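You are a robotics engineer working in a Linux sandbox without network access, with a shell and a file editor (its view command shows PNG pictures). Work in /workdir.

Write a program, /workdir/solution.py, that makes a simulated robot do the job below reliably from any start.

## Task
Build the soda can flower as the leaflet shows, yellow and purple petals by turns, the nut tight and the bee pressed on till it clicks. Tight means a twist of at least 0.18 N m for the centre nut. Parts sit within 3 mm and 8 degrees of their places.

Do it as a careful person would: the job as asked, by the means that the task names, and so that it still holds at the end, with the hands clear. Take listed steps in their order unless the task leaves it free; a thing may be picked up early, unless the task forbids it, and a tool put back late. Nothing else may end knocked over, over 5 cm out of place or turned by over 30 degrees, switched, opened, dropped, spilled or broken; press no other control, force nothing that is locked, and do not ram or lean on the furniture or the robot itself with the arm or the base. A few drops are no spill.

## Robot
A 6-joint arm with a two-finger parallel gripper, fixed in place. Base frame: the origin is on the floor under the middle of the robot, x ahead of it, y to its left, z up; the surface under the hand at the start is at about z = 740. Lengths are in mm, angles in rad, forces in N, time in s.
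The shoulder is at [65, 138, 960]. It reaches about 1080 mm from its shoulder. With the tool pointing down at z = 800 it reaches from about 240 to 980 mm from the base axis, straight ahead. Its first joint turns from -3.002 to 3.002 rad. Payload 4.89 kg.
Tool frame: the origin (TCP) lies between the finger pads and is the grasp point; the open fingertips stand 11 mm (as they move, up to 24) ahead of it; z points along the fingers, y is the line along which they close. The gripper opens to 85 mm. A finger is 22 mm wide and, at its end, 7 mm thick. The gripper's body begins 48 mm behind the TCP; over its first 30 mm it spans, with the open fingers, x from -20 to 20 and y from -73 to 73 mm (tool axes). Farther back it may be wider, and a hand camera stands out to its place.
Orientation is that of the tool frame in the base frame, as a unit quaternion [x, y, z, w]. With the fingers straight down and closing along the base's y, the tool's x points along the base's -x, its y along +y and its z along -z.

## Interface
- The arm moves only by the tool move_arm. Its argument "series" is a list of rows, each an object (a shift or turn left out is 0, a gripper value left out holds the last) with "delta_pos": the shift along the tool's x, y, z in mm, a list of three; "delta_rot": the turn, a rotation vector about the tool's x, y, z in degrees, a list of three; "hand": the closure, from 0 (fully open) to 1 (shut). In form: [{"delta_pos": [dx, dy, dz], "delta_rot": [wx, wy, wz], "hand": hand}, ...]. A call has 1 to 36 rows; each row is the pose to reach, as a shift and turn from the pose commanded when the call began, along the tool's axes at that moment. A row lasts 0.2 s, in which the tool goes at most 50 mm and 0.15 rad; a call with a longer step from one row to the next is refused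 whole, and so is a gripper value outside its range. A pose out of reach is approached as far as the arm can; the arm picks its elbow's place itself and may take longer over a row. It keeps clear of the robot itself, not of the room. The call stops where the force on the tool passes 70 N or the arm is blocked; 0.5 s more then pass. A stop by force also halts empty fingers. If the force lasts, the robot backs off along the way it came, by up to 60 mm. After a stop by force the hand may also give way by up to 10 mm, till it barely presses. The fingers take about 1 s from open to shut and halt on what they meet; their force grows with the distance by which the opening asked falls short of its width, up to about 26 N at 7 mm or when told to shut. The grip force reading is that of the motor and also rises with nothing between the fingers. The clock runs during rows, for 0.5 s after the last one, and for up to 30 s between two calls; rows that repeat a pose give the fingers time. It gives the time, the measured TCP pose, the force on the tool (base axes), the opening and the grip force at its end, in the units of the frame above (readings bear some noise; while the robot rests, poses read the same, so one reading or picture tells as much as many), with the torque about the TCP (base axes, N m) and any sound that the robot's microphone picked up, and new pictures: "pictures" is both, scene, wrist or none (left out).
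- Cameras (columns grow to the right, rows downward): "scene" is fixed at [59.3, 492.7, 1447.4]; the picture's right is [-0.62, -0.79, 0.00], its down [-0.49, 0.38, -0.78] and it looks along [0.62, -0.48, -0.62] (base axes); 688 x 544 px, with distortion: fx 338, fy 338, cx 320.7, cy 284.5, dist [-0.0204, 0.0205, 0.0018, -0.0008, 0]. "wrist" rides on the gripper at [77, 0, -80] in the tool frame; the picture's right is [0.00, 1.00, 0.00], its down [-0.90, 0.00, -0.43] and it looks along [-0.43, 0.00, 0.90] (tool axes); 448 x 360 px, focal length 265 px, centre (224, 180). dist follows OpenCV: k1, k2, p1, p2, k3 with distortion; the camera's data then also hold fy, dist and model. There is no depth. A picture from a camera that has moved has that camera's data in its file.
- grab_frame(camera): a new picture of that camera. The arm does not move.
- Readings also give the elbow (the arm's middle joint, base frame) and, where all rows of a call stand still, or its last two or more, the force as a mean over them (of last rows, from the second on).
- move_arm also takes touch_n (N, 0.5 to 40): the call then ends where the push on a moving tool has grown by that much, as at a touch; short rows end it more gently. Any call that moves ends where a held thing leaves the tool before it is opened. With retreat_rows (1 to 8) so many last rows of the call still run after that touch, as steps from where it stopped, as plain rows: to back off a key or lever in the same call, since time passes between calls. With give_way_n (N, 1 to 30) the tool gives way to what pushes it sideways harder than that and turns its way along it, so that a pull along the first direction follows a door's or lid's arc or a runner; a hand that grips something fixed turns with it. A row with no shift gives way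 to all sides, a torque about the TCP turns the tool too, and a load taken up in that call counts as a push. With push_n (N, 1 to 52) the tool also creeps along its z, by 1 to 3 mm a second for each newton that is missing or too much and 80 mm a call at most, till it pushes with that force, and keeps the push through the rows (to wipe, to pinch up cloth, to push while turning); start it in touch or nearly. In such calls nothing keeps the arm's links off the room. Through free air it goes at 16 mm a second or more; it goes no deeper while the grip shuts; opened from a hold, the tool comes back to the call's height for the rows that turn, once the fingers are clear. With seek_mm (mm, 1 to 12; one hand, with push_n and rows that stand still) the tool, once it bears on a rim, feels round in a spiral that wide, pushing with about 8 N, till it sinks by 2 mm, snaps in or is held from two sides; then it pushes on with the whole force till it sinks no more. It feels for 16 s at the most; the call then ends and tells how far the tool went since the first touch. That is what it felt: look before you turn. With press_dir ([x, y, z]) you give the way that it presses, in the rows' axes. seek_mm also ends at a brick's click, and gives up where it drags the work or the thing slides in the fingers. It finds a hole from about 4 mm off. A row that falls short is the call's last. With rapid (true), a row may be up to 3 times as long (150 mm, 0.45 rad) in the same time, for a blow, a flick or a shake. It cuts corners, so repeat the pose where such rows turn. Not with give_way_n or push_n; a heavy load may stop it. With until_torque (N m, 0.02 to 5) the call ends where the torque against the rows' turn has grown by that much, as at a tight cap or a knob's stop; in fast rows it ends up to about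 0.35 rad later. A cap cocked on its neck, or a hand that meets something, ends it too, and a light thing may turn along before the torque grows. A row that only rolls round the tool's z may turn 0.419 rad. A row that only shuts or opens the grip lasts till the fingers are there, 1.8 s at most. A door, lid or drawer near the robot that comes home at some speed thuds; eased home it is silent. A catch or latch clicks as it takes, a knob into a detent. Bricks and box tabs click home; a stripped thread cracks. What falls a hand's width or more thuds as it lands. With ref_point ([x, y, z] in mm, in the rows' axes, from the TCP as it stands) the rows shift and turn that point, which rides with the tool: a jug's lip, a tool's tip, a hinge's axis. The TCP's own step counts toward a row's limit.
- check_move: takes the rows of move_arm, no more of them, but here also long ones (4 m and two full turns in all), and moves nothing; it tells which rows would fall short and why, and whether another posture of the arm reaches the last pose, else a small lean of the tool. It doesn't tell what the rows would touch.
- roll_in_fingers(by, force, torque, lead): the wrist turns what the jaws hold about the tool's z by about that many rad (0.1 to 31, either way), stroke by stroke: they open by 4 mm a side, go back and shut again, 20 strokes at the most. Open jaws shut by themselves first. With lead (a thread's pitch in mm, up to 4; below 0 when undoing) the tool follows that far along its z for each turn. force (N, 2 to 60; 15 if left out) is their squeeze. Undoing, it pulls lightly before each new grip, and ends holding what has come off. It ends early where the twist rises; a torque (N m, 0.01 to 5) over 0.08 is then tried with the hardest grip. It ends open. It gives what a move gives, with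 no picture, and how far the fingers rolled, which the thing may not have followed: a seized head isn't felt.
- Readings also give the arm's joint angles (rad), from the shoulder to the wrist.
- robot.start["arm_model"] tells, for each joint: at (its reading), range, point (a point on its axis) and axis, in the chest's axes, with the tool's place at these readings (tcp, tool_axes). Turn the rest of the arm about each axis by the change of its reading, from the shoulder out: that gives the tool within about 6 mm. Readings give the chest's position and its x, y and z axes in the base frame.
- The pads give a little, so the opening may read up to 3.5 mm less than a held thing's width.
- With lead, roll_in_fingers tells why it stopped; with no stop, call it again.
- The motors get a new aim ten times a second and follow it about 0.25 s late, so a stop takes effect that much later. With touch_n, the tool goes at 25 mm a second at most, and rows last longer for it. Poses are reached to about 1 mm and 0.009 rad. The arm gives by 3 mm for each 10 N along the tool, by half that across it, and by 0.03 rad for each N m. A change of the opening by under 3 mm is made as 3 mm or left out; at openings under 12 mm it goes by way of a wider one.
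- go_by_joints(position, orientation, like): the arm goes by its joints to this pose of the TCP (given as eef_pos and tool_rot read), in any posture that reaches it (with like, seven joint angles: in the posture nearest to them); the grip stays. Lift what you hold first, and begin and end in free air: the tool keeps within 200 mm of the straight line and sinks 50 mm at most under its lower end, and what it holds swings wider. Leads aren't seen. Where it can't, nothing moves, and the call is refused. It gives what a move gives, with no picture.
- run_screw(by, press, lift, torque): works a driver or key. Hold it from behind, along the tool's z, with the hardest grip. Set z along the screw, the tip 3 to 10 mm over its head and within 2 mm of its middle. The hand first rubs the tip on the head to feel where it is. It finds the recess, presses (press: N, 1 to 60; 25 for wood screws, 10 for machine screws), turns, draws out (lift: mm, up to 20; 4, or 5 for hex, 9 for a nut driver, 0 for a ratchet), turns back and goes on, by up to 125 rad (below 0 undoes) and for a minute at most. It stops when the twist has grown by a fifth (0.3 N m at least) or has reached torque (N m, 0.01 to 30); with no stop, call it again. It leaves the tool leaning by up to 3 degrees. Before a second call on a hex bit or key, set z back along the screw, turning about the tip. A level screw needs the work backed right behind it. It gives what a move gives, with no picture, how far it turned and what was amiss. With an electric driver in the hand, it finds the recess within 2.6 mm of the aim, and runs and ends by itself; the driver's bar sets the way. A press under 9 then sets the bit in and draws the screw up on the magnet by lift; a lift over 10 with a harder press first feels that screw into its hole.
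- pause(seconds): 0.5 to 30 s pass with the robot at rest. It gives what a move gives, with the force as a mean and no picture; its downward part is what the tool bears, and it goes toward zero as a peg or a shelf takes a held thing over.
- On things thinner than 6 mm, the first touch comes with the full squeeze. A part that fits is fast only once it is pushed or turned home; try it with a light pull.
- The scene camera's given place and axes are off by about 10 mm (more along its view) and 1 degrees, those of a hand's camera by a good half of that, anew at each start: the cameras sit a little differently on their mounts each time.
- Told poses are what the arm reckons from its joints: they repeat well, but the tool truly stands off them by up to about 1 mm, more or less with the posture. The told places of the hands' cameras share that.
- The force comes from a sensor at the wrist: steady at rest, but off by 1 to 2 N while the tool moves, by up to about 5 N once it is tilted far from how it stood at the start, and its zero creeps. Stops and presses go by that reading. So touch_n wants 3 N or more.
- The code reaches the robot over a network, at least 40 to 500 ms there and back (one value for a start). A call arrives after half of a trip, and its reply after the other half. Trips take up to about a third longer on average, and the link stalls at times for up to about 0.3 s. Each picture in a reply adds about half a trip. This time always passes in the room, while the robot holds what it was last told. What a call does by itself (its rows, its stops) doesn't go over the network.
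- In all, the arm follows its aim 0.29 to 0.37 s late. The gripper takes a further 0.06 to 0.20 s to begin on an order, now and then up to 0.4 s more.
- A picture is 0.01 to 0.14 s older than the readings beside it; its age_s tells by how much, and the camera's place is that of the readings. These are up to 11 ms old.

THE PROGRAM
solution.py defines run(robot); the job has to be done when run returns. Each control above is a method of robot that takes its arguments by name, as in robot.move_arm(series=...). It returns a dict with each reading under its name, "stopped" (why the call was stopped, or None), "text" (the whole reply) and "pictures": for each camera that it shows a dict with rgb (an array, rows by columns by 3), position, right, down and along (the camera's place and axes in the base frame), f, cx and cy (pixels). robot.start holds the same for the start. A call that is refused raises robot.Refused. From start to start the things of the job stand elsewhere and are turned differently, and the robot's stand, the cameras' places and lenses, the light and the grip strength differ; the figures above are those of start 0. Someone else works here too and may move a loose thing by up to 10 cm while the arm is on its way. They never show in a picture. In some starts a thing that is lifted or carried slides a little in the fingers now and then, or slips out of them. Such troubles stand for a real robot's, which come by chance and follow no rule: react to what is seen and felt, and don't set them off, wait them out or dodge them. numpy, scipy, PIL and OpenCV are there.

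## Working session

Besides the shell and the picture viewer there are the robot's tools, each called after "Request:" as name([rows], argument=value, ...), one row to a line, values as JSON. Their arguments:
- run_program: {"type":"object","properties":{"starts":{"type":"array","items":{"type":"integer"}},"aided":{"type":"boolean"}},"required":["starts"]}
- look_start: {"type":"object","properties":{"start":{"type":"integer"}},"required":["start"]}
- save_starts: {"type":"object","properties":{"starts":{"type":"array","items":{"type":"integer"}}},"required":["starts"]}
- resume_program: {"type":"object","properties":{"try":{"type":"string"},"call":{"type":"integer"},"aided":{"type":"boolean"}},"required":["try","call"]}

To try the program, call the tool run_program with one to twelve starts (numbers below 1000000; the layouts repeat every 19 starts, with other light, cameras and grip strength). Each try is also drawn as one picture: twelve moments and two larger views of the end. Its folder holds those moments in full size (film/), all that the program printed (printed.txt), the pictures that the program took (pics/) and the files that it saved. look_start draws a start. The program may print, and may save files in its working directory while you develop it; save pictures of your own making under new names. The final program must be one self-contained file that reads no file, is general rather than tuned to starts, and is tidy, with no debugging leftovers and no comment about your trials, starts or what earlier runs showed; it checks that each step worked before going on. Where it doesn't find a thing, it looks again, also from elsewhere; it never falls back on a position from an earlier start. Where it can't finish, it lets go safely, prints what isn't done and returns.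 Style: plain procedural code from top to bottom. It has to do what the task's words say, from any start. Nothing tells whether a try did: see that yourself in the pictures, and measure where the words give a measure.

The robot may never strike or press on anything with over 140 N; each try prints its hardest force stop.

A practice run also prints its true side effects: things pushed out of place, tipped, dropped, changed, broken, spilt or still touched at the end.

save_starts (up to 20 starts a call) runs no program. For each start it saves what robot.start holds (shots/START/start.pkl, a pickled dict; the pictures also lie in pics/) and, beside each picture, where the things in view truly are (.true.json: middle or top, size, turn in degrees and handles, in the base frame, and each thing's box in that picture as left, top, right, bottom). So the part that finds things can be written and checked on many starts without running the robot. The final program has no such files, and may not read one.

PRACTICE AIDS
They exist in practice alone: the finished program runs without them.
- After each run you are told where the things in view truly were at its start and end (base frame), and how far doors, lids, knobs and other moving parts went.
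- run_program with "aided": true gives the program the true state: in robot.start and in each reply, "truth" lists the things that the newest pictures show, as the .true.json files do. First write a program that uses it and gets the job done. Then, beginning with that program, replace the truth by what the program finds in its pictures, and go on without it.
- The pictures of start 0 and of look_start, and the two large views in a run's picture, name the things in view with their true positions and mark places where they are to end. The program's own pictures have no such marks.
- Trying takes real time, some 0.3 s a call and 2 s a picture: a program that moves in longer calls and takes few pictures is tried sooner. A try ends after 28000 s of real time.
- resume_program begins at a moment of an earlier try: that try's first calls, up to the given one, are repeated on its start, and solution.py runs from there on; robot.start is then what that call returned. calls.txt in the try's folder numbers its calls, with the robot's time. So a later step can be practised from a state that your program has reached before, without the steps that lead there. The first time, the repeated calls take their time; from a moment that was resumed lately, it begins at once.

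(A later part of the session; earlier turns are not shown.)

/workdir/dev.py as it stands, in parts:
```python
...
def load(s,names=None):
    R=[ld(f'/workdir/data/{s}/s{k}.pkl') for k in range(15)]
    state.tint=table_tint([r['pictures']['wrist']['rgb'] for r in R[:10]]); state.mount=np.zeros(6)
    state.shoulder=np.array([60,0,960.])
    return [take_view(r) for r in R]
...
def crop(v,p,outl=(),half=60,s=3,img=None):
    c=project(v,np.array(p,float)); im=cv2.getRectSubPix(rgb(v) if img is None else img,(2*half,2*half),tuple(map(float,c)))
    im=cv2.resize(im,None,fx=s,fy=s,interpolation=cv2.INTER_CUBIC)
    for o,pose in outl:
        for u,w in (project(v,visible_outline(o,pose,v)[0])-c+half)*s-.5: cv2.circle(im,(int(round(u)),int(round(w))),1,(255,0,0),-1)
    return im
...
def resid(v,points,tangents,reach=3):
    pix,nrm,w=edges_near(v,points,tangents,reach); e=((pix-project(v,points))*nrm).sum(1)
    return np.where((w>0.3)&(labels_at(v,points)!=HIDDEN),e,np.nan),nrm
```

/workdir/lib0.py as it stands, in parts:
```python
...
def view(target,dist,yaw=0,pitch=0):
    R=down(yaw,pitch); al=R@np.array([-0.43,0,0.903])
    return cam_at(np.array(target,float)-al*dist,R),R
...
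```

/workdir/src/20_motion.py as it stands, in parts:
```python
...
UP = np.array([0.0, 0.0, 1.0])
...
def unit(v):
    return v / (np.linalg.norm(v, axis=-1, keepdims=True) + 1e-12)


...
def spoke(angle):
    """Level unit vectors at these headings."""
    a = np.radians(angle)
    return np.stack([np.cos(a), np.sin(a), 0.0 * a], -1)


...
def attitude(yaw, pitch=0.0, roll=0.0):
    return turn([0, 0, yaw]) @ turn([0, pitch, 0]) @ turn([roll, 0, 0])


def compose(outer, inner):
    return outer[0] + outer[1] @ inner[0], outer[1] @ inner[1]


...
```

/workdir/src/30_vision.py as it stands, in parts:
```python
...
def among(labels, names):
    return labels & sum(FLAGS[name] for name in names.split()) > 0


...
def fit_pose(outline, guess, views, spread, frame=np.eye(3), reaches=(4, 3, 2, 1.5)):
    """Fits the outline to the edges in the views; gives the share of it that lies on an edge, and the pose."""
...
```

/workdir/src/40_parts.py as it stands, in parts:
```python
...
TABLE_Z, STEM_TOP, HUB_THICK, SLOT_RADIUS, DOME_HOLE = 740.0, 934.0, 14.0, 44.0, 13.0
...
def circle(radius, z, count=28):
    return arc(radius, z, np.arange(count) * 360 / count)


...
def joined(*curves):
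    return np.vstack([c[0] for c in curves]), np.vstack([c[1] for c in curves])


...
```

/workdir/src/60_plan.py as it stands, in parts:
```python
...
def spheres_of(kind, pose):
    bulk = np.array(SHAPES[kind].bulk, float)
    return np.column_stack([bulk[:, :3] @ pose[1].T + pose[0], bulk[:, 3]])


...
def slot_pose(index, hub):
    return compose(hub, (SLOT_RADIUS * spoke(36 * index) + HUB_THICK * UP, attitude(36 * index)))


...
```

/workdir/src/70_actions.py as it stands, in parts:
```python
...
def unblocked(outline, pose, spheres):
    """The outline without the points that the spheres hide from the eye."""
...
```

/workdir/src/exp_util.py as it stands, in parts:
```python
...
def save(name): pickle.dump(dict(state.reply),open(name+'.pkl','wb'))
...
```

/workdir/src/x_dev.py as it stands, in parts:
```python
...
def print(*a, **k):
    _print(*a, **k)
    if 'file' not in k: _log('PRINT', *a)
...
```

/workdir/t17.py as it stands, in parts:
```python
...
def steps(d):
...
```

View /workdir/v/a.png

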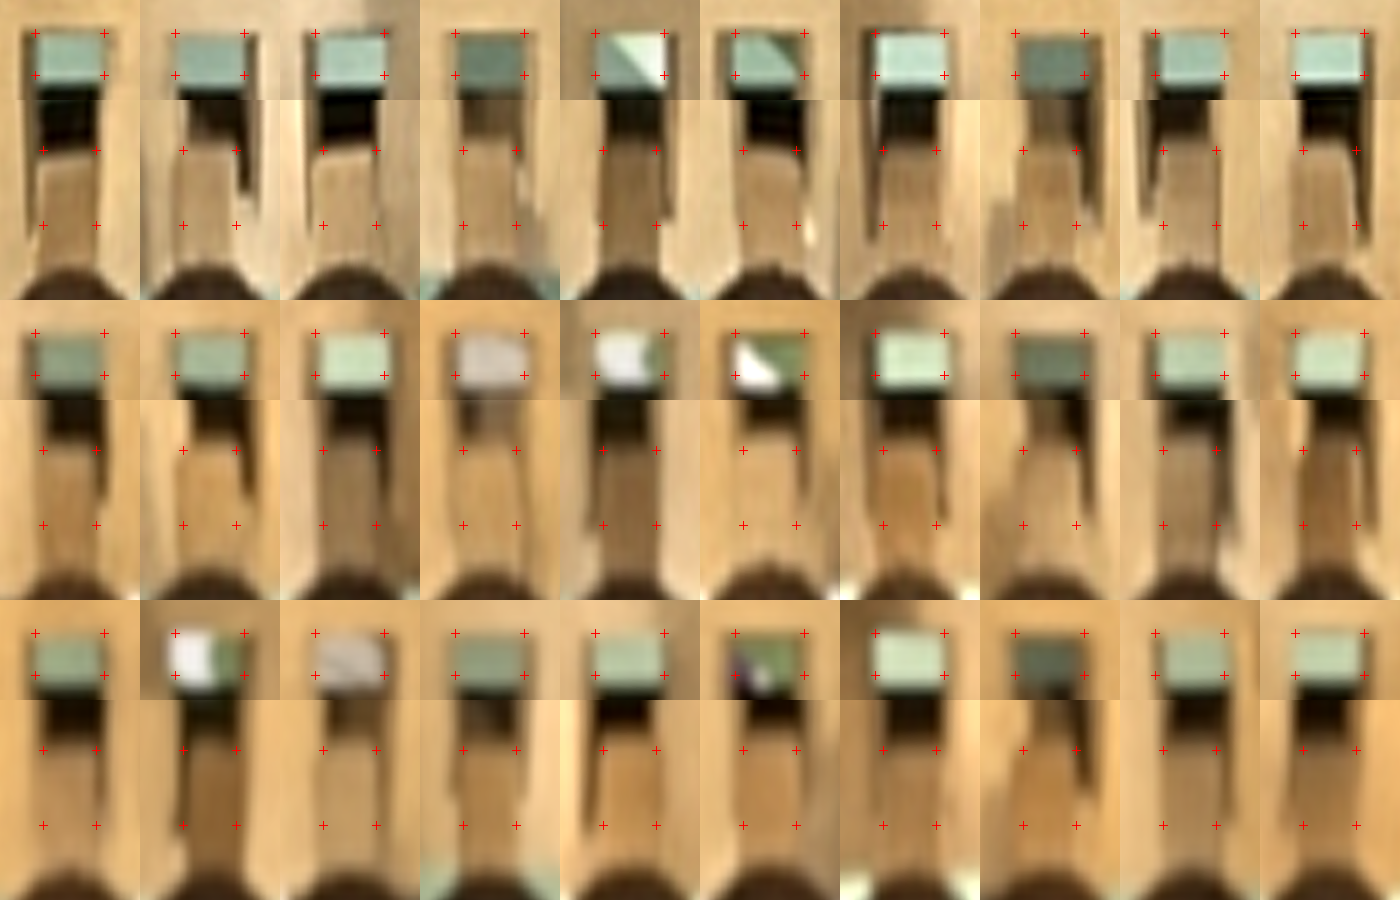

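```bash
cd /workdir && cat > solution.py <<'EOF'
import numpy as np, pickle
from scipy.spatial.transform import Rotation
def run(robot):
    rng=np.random.default_rng(int(robot.start['pictures']['wrist']['rgb'].sum())%1000)
    P=np.array(robot.start['eef_pos'],float); R=Rotation.from_quat(robot.start['tool_rot']).as_matrix()
    S=dict(P=P,R=R); L=[]
    def go(pts,Rn=None,tag='',**k):
        rows=[]
        for i,p in enumerate(pts):
            rv=np.zeros(3) if Rn is None else Rotation.from_matrix(S['R'].T@Rn).as_rotvec(degrees=True)*min(1,(i+1)/(len(pts)-1))
            rows.append(dict(delta_pos=(S['R'].T@(p-S['P'])).tolist(),delta_rot=rv.tolist()))
        r=robot.move_arm(series=rows,**k); S['P']=np.array(pts[-1])
        if Rn is not None: S['R']=Rn
        L.append((tag,S['P'].copy(),S['R'].copy(),np.array(r['eef_pos']),r['tool_rot'],r['joint angles'],r['time_s']))
        return np.array(r['eef_pos'])
    up=np.array([0,0,1.])
    R0=R
    for base,yaw in (([500,100,1040],0),([700,0,1040],70),([830,-100,1040],-60)):
        base=np.array(base,float); Rn=Rotation.from_euler('z',yaw,degrees=True).as_matrix()@R0
        go([S['P']+(base-S['P'])*min(1,(i+1)/20) for i in range(21)],Rn,'base')
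        side=np.cross(up,base); side/=np.linalg.norm(side)
        for mode in 'ABCD':
            for k in range(6):
                t=base+rng.uniform(-6,6,3)
                if mode in 'AB':
                    go([t+8*up+3*side,t+8*up,t+5*up,t+1.5*up,t+1.5*up],tag=mode+'1')
                else:
                    go([t+8*up+3*side,t+8*up]+[t+z*up for z in np.arange(7.5,1.4,-.5)]+[t+1.5*up],tag=mode+'1')
                if mode=='A': go([t-1.5*up]*2,tag='A2')
                if mode in 'BC': go([t+z*up for z in np.arange(1,-1.6,-.5)]+[t-1.5*up],tag=mode+'2')
                if mode=='D':
                    for z in (0.5,-.5,-1.5): go([t+z*up]*2,tag='D2')
    pickle.dump(L,open('L.pkl','wb'))
EOF
python3 - <<'EOF'
import pickle
r=pickle.load(open('/workdir/runs/023_start26/r100.pkl','rb')) if __import__('os').path.exists('/workdir/runs/023_start26/r100.pkl') else pickle.load(open(sorted(__import__('glob').glob('/workdir/runs/023_start26/r1*.pkl'))[0],'rb'))
print([k for k in r]); print({k:v for k,v in r['pictures']['wrist'].items() if k!='rgb'}); print(r['eef_pos'],r['tool_rot']); print(r['text'][:700])
EOF
```

```text
['stopped', 'text', 'time_s', 'eef_pos', 'tool_rot', 'wrist_force', 'wrist_torque', 'finger_gap', 'gripper_force', 'joint angles', 'elbow', "joints allow a turn about the tool's z of", 'chest position', 'chest axes', 'truth', 'pictures', 'mount', 'tint']
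{'position': array([ 629.6, -116.6, 1063. ]), 'right': array([0.5215, 0.8533, 0.0019]), 'down': array([ 0.7685, -0.4707,  0.4334]), 'along': array([ 0.3707, -0.2245, -0.9012]), 'f': 264.7, 'cx': 224.0, 'cy': 180.0, 'age_s': 0.098}
[694.9, -155.9, 983.9] [0.27, 0.963, 0.0, 0.002]
time_s: 222.4
eef_pos: [694.9, -155.9, 983.9]
tool_rot: [0.27, 0.963, 0.0, 0.002]
wrist_force: [-0.7, 0.4, -1.1]
wrist_torque: [-0.03, -0.09, -0.01]
finger_gap: 15.6
gripper_force: 34.1
joint angles: [-0.449, 0.405, 0.0, 1.491, 1.901, 1.569, 0.099]
elbow: [214.0, -65.8, 1350.9]
joints allow a turn about the tool's z of: [2.967, -3.142]
chest position: [-0.0, 0.1, 960.0]
chest axes: [[1.0, 0.0002, 0.0], [-0.0002, 1.0, 0.0], [0.0, 0.0, 1.0]]
```

Request:
run_program(starts=[8,6])

```text
start 8: the program ran to its end; ended at 399 s after 183 calls; force stops 0; side effects: none; picture: runs/024_start8/film.png
truly, at the start (base frame, mm): stem stand middle [657.0, -150.0, 837.0], turned 91.0 degrees; bamboo spacer middle [450.0, -165.0, 748.0], turned 148.0 degrees; collar with leaves middle [792.0, -527.0, 747.0], turned -162.0 degrees; bamboo spacer middle [500.0, -326.0, 748.0], turned -83.0 degrees; collar with leaves middle [839.0, -411.0, 747.0], turned 0.0 degrees; bamboo spacer middle [377.0, -300.0, 748.0], turned 44.0 degrees; five-pointed calyx middle [563.0, -500.0, 748.0], turned -82.0 degrees; slotted hub middle [597.0, -332.0, 753.0], turned -100.0 degrees; can bottom dome middle [408.0, -79.0, 748.0], turned 156.0 degrees; yellow petal middle [376.0, 196.0, 743.0], turned 142.0 degrees; yellow petal middle [554.0, 197.0, 761.0], turned 0.0 degrees; yellow petal middle [457.0, 203.0, 743.0], turned 91.0 degrees; yellow petal middle [554.0, 113.0, 761.0], turned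 0.0 degrees; yellow petal middle [447.0, 35.0, 743.0], turned -62.0 degrees; purple petal middle [663.0, 230.0, 761.0], turned 0.0 degrees; purple petal middle [663.0, 188.0, 761.0], turned 0.0 degrees
truly, at the end (base frame, mm): stem stand middle [657.0, -150.0, 837.0], turned 91.0 degrees; bamboo spacer middle [450.0, -165.0, 748.0], turned 148.0 degrees; collar with leaves middle [792.0, -527.0, 747.0], turned -162.0 degrees; bamboo spacer middle [500.0, -326.0, 748.0], turned -83.0 degrees; collar with leaves middle [839.0, -411.0, 747.0], turned 0.0 degrees; bamboo spacer middle [377.0, -300.0, 748.0], turned 44.0 degrees; five-pointed calyx middle [563.0, -500.0, 748.0], turned -82.0 degrees; slotted hub middle [597.0, -332.0, 753.0], turned -100.0 degrees; can bottom dome middle [408.0, -79.0, 748.0], turned 156.0 degrees; yellow petal middle [376.0, 196.0, 743.0], turned 142.0 degrees; yellow petal middle [554.0, 197.0, 761.0], turned 0.0 degrees; yellow petal middle [457.0, 203.0, 743.0], turned 91.0 degrees; yellow petal middle [554.0, 113.0, 761.0], turned 0.0 degrees; yellow petal middle [447.0, 35.0, 743.0], turned -62.0 degrees; purple petal middle [663.0, 230.0, 761.0], turned 0.0 degrees; purple petal middle [663.0, 188.0, 761.0], turned 0.0 degrees

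start 6: the program ran to its end; ended at 367 s after 183 calls; force stops 0; side effects: none; picture: runs/024_start6/film.png
truly, at the start (base frame, mm): stem stand middle [648.0, -180.0, 837.0], turned 92.0 degrees; bamboo spacer middle [561.0, -431.0, 748.0], turned -9.0 degrees; collar with leaves middle [722.0, -337.0, 747.0], turned -89.0 degrees; bamboo spacer middle [427.0, -166.0, 748.0], turned -77.0 degrees; collar with leaves middle [856.0, -370.0, 747.0], turned -79.0 degrees; bamboo spacer middle [528.0, -159.0, 748.0], turned -115.0 degrees; five-pointed calyx middle [635.0, -533.0, 748.0], turned -90.0 degrees; slotted hub middle [553.0, -340.0, 753.0], turned -11.0 degrees; can bottom dome middle [436.0, -252.0, 748.0], turned -75.0 degrees; yellow petal middle [558.0, 257.0, 761.0], turned 1.0 degrees; yellow petal middle [559.0, 215.0, 761.0], turned 1.0 degrees; yellow petal middle [560.0, 173.0, 761.0], turned 1.0 degrees; yellow petal middle [575.0, -1.0, 743.0], turned 98.0 degrees; yellow petal middle [561.0, 89.0, 761.0], turned 1.0 degrees; purple petal middle [722.0, 270.0, 743.0], turned 173.0 degrees; purple petal middle [679.0, 197.0, 761.0], turned 0.0 degrees
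truly, at the end (base frame, mm): stem stand middle [648.0, -180.0, 837.0], turned 92.0 degrees; bamboo spacer middle [561.0, -431.0, 748.0], turned -9.0 degrees; collar with leaves middle [722.0, -337.0, 747.0], turned -89.0 degrees; bamboo spacer middle [427.0, -166.0, 748.0], turned -77.0 degrees; collar with leaves middle [856.0, -370.0, 747.0], turned -79.0 degrees; bamboo spacer middle [528.0, -159.0, 748.0], turned -115.0 degrees; five-pointed calyx middle [635.0, -533.0, 748.0], turned -90.0 degrees; slotted hub middle [553.0, -340.0, 753.0], turned -11.0 degrees; can bottom dome middle [436.0, -252.0, 748.0], turned -75.0 degrees; yellow petal middle [558.0, 257.0, 761.0], turned 1.0 degrees; yellow petal middle [559.0, 215.0, 761.0], turned 1.0 degrees; yellow petal middle [560.0, 173.0, 761.0], turned 1.0 degrees; yellow petal middle [575.0, -1.0, 743.0], turned 98.0 degrees; yellow petal middle [561.0, 89.0, 761.0], turned 1.0 degrees; purple petal middle [722.0, 270.0, 743.0], turned 173.0 degrees; purple petal middle [679.0, 197.0, 761.0], turned 0.0 degrees
```

```bash
cd /workdir && cat > t19.py <<'EOF'
import pickle,numpy as np,sys
np.set_printoptions(precision=2,suppress=True,linewidth=170)
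for s in (8,6):
    L=pickle.load(open(f'runs/024_start{s}/L.pkl','rb'))
    rows={}
    for tag,P,R,p,q,j,t in L:
        if tag=='base': b=int(P[0]); continue
        rad=np.array([P[0]-60,P[1],0]); rad/=np.linalg.norm(rad); tan=np.array([-rad[1],rad[0],0])
        e=p-P; e=np.array([e@rad,e@tan,e[2]])
        if tag[1]=='1': rows.setdefault((b,tag[0]),[]).append([e])
        else: rows[b,tag[0]][-1].append(e)
    for k,v in rows.items():
        v=np.array(v); print(s,k,'first mean',v[:,0].mean(0),'sd',v[:,0].std(0),'| change mean',(v[:,-1]-v[:,0]).mean(0),'sd',(v[:,-1]-v[:,0]).std(0))
EOF
python3 t19.py
```

```text
8 (500, 'A') first mean [-0.07 -0.26  0.27] sd [0.09 0.26 0.22] | change mean [-0.14  0.07 -0.03] sd [0.12 0.08 0.07]
8 (500, 'B') first mean [ 0.01 -0.31  0.2 ] sd [0.23 0.32 0.18] | change mean [-0.12  0.09  0.17] sd [0.22 0.07 0.19]
8 (500, 'C') first mean [-0.04 -0.1   0.43] sd [0.17 0.17 0.36] | change mean [ 0.15 -0.02  0.07] sd [0.17 0.19 0.29]
8 (500, 'D') first mean [ 0.14 -0.17  0.38] sd [0.33 0.13 0.33] | change mean [-0.08 -0.2  -0.02] sd [0.18 0.2  0.16]
8 (700, 'A') first mean [-0.13 -0.26  0.17] sd [0.19 0.16 0.2 ] | change mean [-0.07 -0.   -0.05] sd [0.12 0.13 0.08]
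8 (700, 'B') first mean [-0.27 -0.32  0.35] sd [0.22 0.15 0.18] | change mean [ 0.07 -0.03 -0.05] sd [0.16 0.17 0.15]
8 (700, 'C') first mean [ 0.14 -0.24  0.67] sd [0.13 0.22 0.15] | change mean [ 0.1   0.05 -0.18] sd [0.1  0.13 0.17]
8 (700, 'D') first mean [ 0.03 -0.24  0.33] sd [0.16 0.31 0.36] | change mean [ 0.07 -0.15 -0.08] sd [0.17 0.38 0.3 ]
8 (830, 'A') first mean [-0.05 -0.39  0.14] sd [0.1  0.2  0.39] | change mean [ 0.01  0.05 -0.07] sd [0.15 0.17 0.17]
8 (830, 'B') first mean [-0.04 -0.55  0.34] sd [0.25 0.14 0.17] | change mean [-0.02  0.05 -0.08] sd [0.17 0.1  0.4 ]
8 (830, 'C') first mean [ 0.21 -0.58  0.52] sd [0.28 0.31 0.28] | change mean [-0.01 -0.04 -0.1 ] sd [0.15 0.18 0.3 ]
8 (830, 'D') first mean [ 0.19 -0.59  0.48] sd [0.25 0.28 0.2 ] | change mean [-0.02  0.05 -0.15] sd [0.13 0.06 0.39]
6 (500, 'A') first mean [ 0.31 -0.51  0.08] sd [0.18 0.2  0.3 ] | change mean [ 0.02  0.06 -0.17] sd [0.17 0.14 0.3 ]
6 (500, 'B') first mean [ 0.41 -0.47 -0.  ] sd [0.12 0.07 0.27] | change mean [-0.07 -0.09  0.12] sd [0.14 0.06 0.19]
6 (500, 'C') first mean [ 0.6  -0.6  -0.06] sd [0.27 0.19 0.25] | change mean [-0.    0.07  0.12] sd [0.11 0.04 0.38]
6 (500, 'D') first mean [ 0.62 -0.52  0.15] sd [0.3  0.13 0.34] | change mean [ 0.    0.02 -0.1 ] sd [0.05 0.07 0.37]
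6 (700, 'A') first mean [ 0.45 -0.58  0.08] sd [0.18 0.25 0.34] | change mean [-0.03 -0.03 -0.  ] sd [0.07 0.19 0.16]
6 (700, 'B') first mean [ 0.41 -0.54  0.11] sd [0.21 0.25 0.14] | change mean [ 0.05 -0.02  0.23] sd [0.15 0.15 0.26]
6 (700, 'C') first mean [ 0.34 -0.82  0.33] sd [0.3  0.22 0.38] | change mean [ 0.15  0.02 -0.22] sd [0.36 0.19 0.59]
6 (700, 'D') first mean [ 0.34 -0.53  0.17] sd [0.4  0.24 0.22] | change mean [-0.07  0.03  0.05] sd [0.11 0.09 0.51]
6 (830, 'A') first mean [ 0.4  -0.82 -0.  ] sd [0.13 0.08 0.23] | change mean [ 0.   -0.03 -0.  ] sd [0.14 0.14 0.16]
6 (830, 'B') first mean [ 0.44 -0.84  0.08] sd [0.2  0.24 0.14] | change mean [0.   0.12 0.15] sd [0.11 0.12 0.25]
6 (830, 'C') first mean [ 0.52 -0.87  0.38] sd [0.06 0.15 0.27] | change mean [-0.04  0.03 -0.05] sd [0.09 0.08 0.53]
6 (830, 'D') first mean [ 0.49 -0.91  0.53] sd [0.19 0.18 0.33] | change mean [-0.03 -0.05 -0.2 ] sd [0.13 0.15 0.22]
```

```bash
cd /workdir
cat > t20.py <<'EOF'
from t17 import *
import copy
SLOT=np.array([5.3,2.75])
def without_wood(view):
    wood=unit(np.median(view.smooth[among(view.labels,'wood')],0))
    v=copy.copy(view); v.smooth=(view.smooth-(view.smooth@wood)[...,None]*wood).astype(np.float32); return v
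def slot_window(index,eye,top=13.0,bottom=0.0):
    frame=SLOT_RADIUS*spoke(36*index),attitude(36*index)
    eye=(eye-frame[0])@frame[1]
    rim=np.array([(x,s*SLOT[1],0) for x in np.arange(-4.5,4.6,.5) for s in (-1,1)]+[(s*SLOT[0],y,0) for y in np.arange(-1.8,1.9,.6) for s in (-1,1)])
    along=np.array([(1.,0,0)]*38+[(0,1.,0)]*14)
    P=[];T=[]
    for z,other in ((top,bottom),(bottom,top)):
        p=rim+z*UP; q=p+(eye-p)*(other-z)/(eye[2]-z)
        ok=(abs(q[:,:2])<SLOT-0.8*abs(along[:,:2])).all(1)
        P.append(p[ok]);T.append(along[ok])
    return np.vstack(P)@frame[1].T+frame[0],np.vstack(T)@frame[1].T
def hub2(eye,free):
    points,tangents=circle(54.65,HUB_THICK,20)
    return joined(*[(points+s*tangents,tangents) for s in (-6.5,-4,4,6.5)],*[slot_window(i,eye) for i in free])
if __name__=='__main__':
  ims=[]
  for d in sys.argv[1:]:
    R=[];used=[]
    for S in steps(d):
        k=int(S.line.split()[2][1:]); free=[i for i in range(10) if i not in used]; 
        if d[:3]=='022': used.append(k)
        out=[]
        for n,hub,held in zip(S.ns[3:],S.hub,S.held[1::2]):
            v=rv(d,n); w=without_wood(v)
            sph=np.vstack([spheres_of('yellow',compose((v.p,v.R),held))]+[spheres_of('yellow',slot_pose(i,hub)) for i in range(10) if i not in free]+[[[*(hub[0]+20*UP),13]]])
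            o=unblocked(lambda eye:hub2(eye,free),hub,sph)
            sh,po=fit_pose(o,hub,[w],[3,3,.8,.3,.3,3],reaches=(2,1.5,1.5))
            sp=slot_pose(k,hub); out.append((sp[0],slot_pose(k,po)[0],sh))
            P,T=slot_window(k,po[1].T@(v.eye-po[0])); e,nr=resid(w,P@po[1].T+po[0],T@po[1].T,1.5)
            if len(ims)<12 and n==S.ns[3] and len(R)%3==0:
                ims.append(crop(v,slot_pose(k,po)[0]*.6+.4*po[0],[(o,po)],half=75,s=3,img=np.clip(128+1.5*w.smooth,0,255).astype(np.uint8)))
        A=sp[1]; R.append([*((out[0][0]-out[1][0])@A),*((out[0][1]-out[1][1])@A),*((out[0][1]-out[0][0])@A),out[0][2]])
    R=np.array(R); print(d,len(R),'old v1-v2',R[:,:3].mean(0).round(2),R[:,:3].std(0).round(2),'new',R[:,3:6].mean(0).round(2),R[:,3:6].std(0).round(2),'new-old',R[:,6:9].mean(0).round(2),R[:,6:9].std(0).round(2),R[:,9].mean().round(2))
  from PIL import Image
  Image.fromarray(np.vstack([np.hstack(ims[:3]),np.hstack(ims[3:6])])).save('v/a.png')
EOF
python3 t20.py 022/4 022/8 022/6 022/15 023/26 023/24
```

```text
022/4 10 old v1-v2 [0.08 0.06 0.  ] [0.19 0.15 0.15] new [0.12 0.06 0.11] [0.15 0.18 0.22] new-old [ 0.29 -0.15  0.26] [0.09 0.17 0.24] 0.75
022/8 10 old v1-v2 [-0.04  0.12 -0.07] [0.16 0.43 0.13] new [-0.03  0.02 -0.05] [0.16 0.15 0.16] new-old [0.29 0.09 0.22] [0.09 0.34 0.2 ] 0.65Traceback (most recent call last):
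  File "/workdir/t20.py", line 39, in <module>
    R=np.array(R); print(d,len(R),'old v1-v2',R[:,:3].mean(0).round(2),R[:,:3].std(0).round(2),'new',R[:,3:6].mean(0).round(2),R[:,3:6].std(0).round(2),'new-old',R[:,6:9].mean(0).round(2),R[:,6:9].std(0).round(2),R[:,9].mean().round(2))
                                              ~^^^^^^
IndexError: too many indices for array: array is 1-dimensional, but 2 were indexed
```

View /workdir/v/a.png

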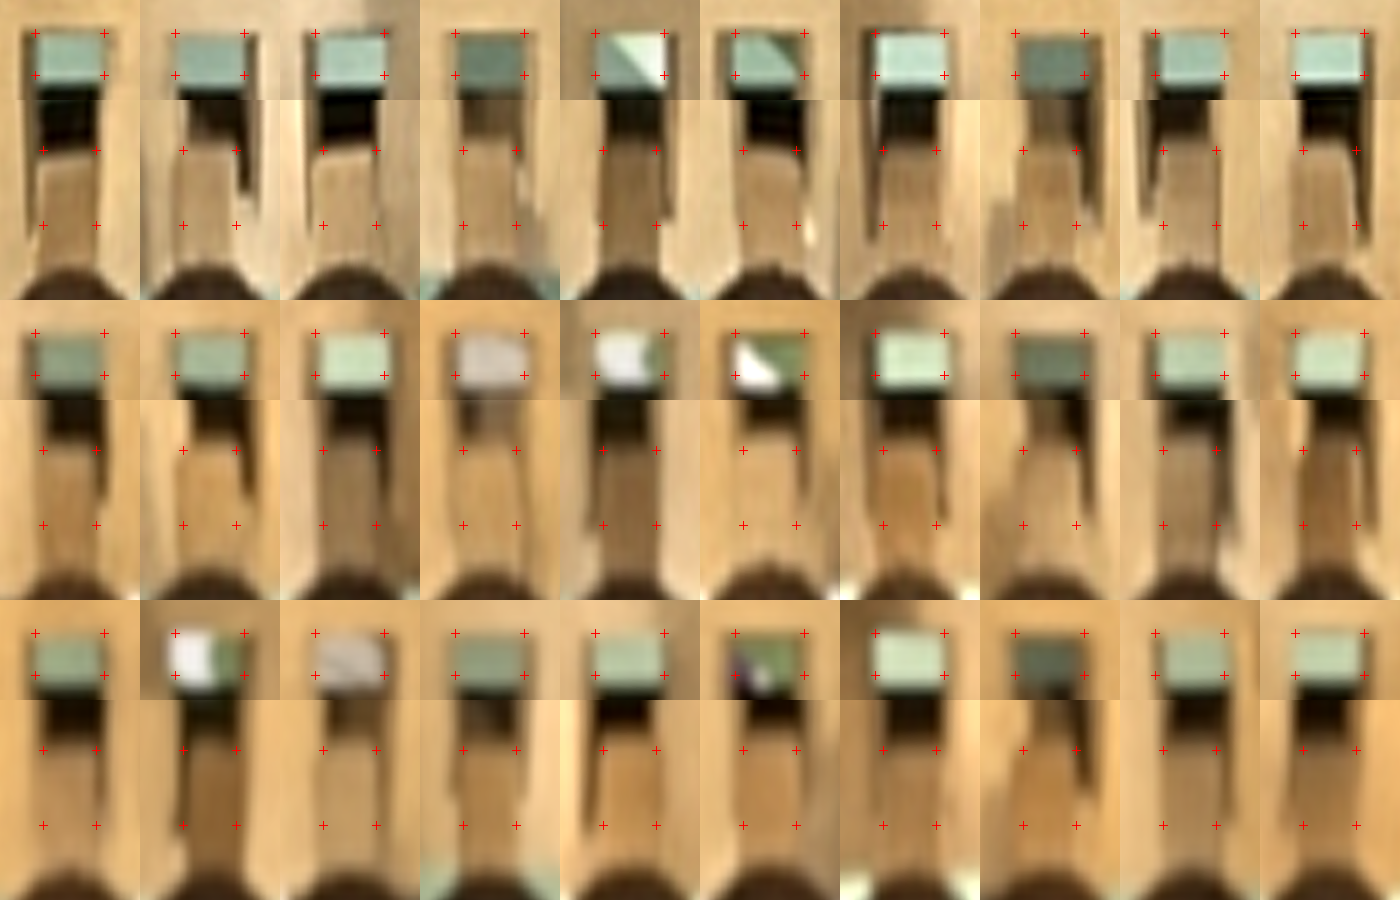

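```bash
cd /workdir && python3 t20.py 022/4 022/8 022/15 022/0 023/26 023/24
```

```text
022/4 10 old v1-v2 [0.08 0.06 0.  ] [0.19 0.15 0.15] new [0.12 0.06 0.11] [0.15 0.18 0.22] new-old [ 0.29 -0.15  0.26] [0.09 0.17 0.24] 0.75
022/8 10 old v1-v2 [-0.04  0.12 -0.07] [0.16 0.43 0.13] new [-0.03  0.02 -0.05] [0.16 0.15 0.16] new-old [0.29 0.09 0.22] [0.09 0.34 0.2 ] 0.65
022/15 10 old v1-v2 [-0.02  0.   -0.03] [0.19 0.2  0.1 ] new [-0.02 -0.04 -0.  ] [0.15 0.12 0.11] new-old [ 0.13 -0.16  0.25] [0.05 0.19 0.16] 0.81
022/0 10 old v1-v2 [ 0.01 -0.08 -0.03] [0.19 0.32 0.09] new [ 0.06 -0.13  0.05] [0.22 0.15 0.15] new-old [0.26 0.03 0.27] [0.17 0.18 0.32] 0.77
023/26 10 old v1-v2 [ 0.04  0.11 -0.06] [0.23 0.55 0.13] new [0.03 0.01 0.08] [0.2  0.13 0.19] new-old [ 0.1  -0.07  0.62] [0.08 0.26 0.17] 0.78
023/24 10 old v1-v2 [-0.01  0.16 -0.02] [0.18 0.4  0.15] new [-0.01 -0.04  0.09] [0.19 0.2  0.24] new-old [ 0.16 -0.08  0.41] [0.08 0.16 0.2 ] 0.8
```

View /workdir/v/a.png

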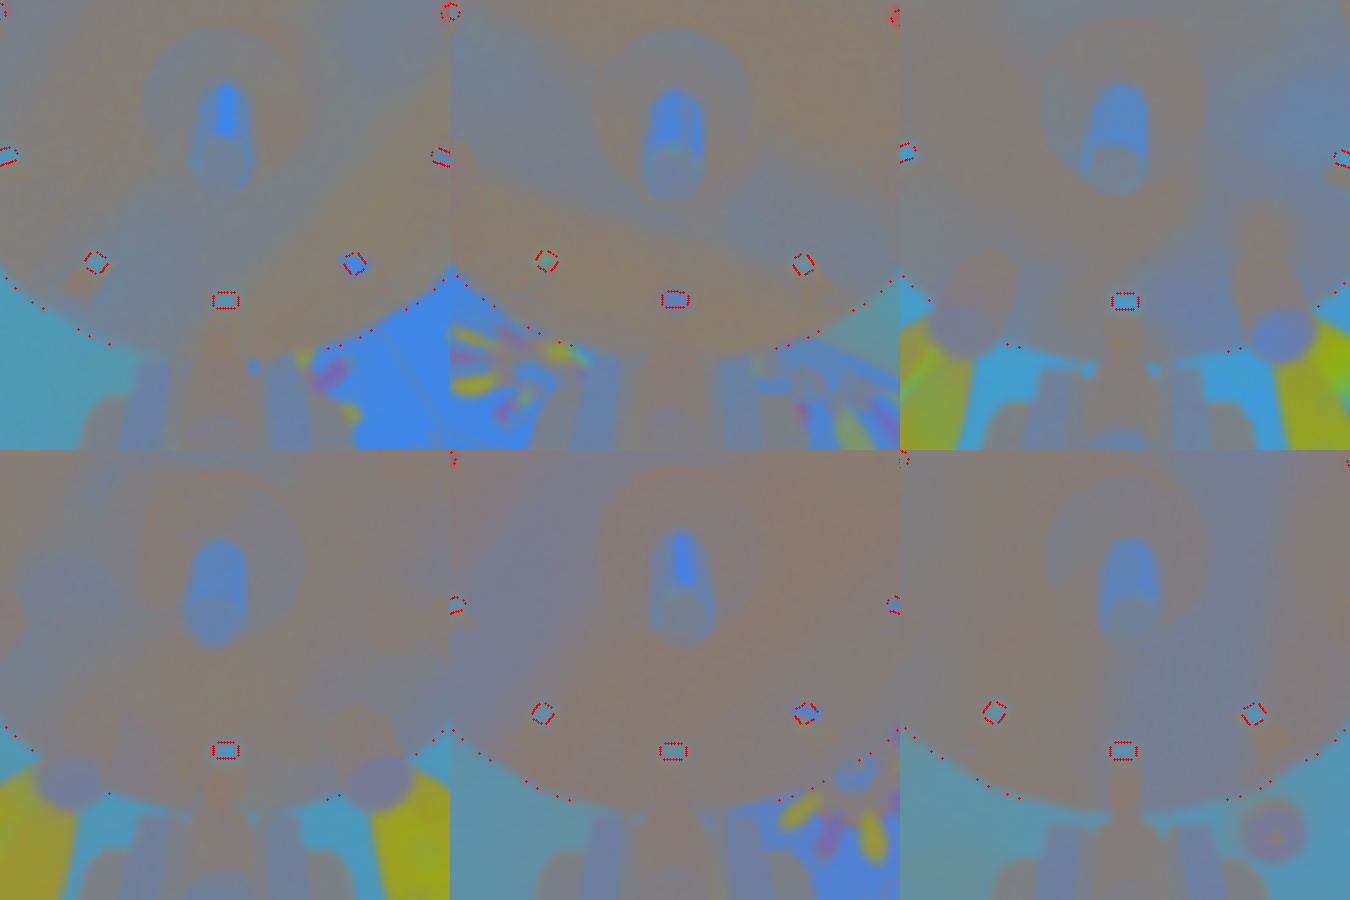

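```bash
cd /workdir && python3 - <<'EOF'
import glob,re,collections
C=collections.Counter()
for d in sorted(glob.glob('runs/02[23]_start*')):
    L=open(d+'/log.txt').read()
    seen=set()
    for l in L.split('\n'):
        if 'POLL wait' in l:
            for y,z,t in re.findall(r'[yp](-?\d+):(\d+)/(\d+)',l):
                if not(int(z)<=895 and int(z)>=893 and int(t)<=6): seen.add(z+'/'+t)
    print(d[5:],'slip',L.count('slipped out'),'slid',L.count('has slid'),sorted(seen))
EOF
```

```text
022_start0 slip 0 slid 0 []
022_start1 slip 1 slid 0 []
022_start10 slip 0 slid 6 []
022_start12 slip 0 slid 0 []
022_start13 slip 0 slid 0 ['907/90', '908/12']
022_start15 slip 0 slid 5 []
022_start16 slip 1 slid 0 ['894/7', '896/13']
022_start2 slip 0 slid 0 []
022_start3 slip 0 slid 1 ['907/177', '907/179', '911/142', '915/158']
022_start4 slip 0 slid 0 []
022_start6 slip 1 slid 1 []
022_start8 slip 0 slid 0 []
023_start20 slip 1 slid 0 ['894/17']
023_start21 slip 1 slid 0 []
023_start22 slip 1 slid 1 ['893/19']
023_start24 slip 0 slid 0 []
023_start26 slip 2 slid 0 []
023_start29 slip 0 slid 0 []
023_start31 slip 0 slid 0 []
023_start32 slip 1 slid 0 []
023_start34 slip 0 slid 1 []
023_start36 slip 1 slid 1 ['892/20']
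023_start44 slip 0 slid 0 []
023_start46 slip 0 slid 0 []
```

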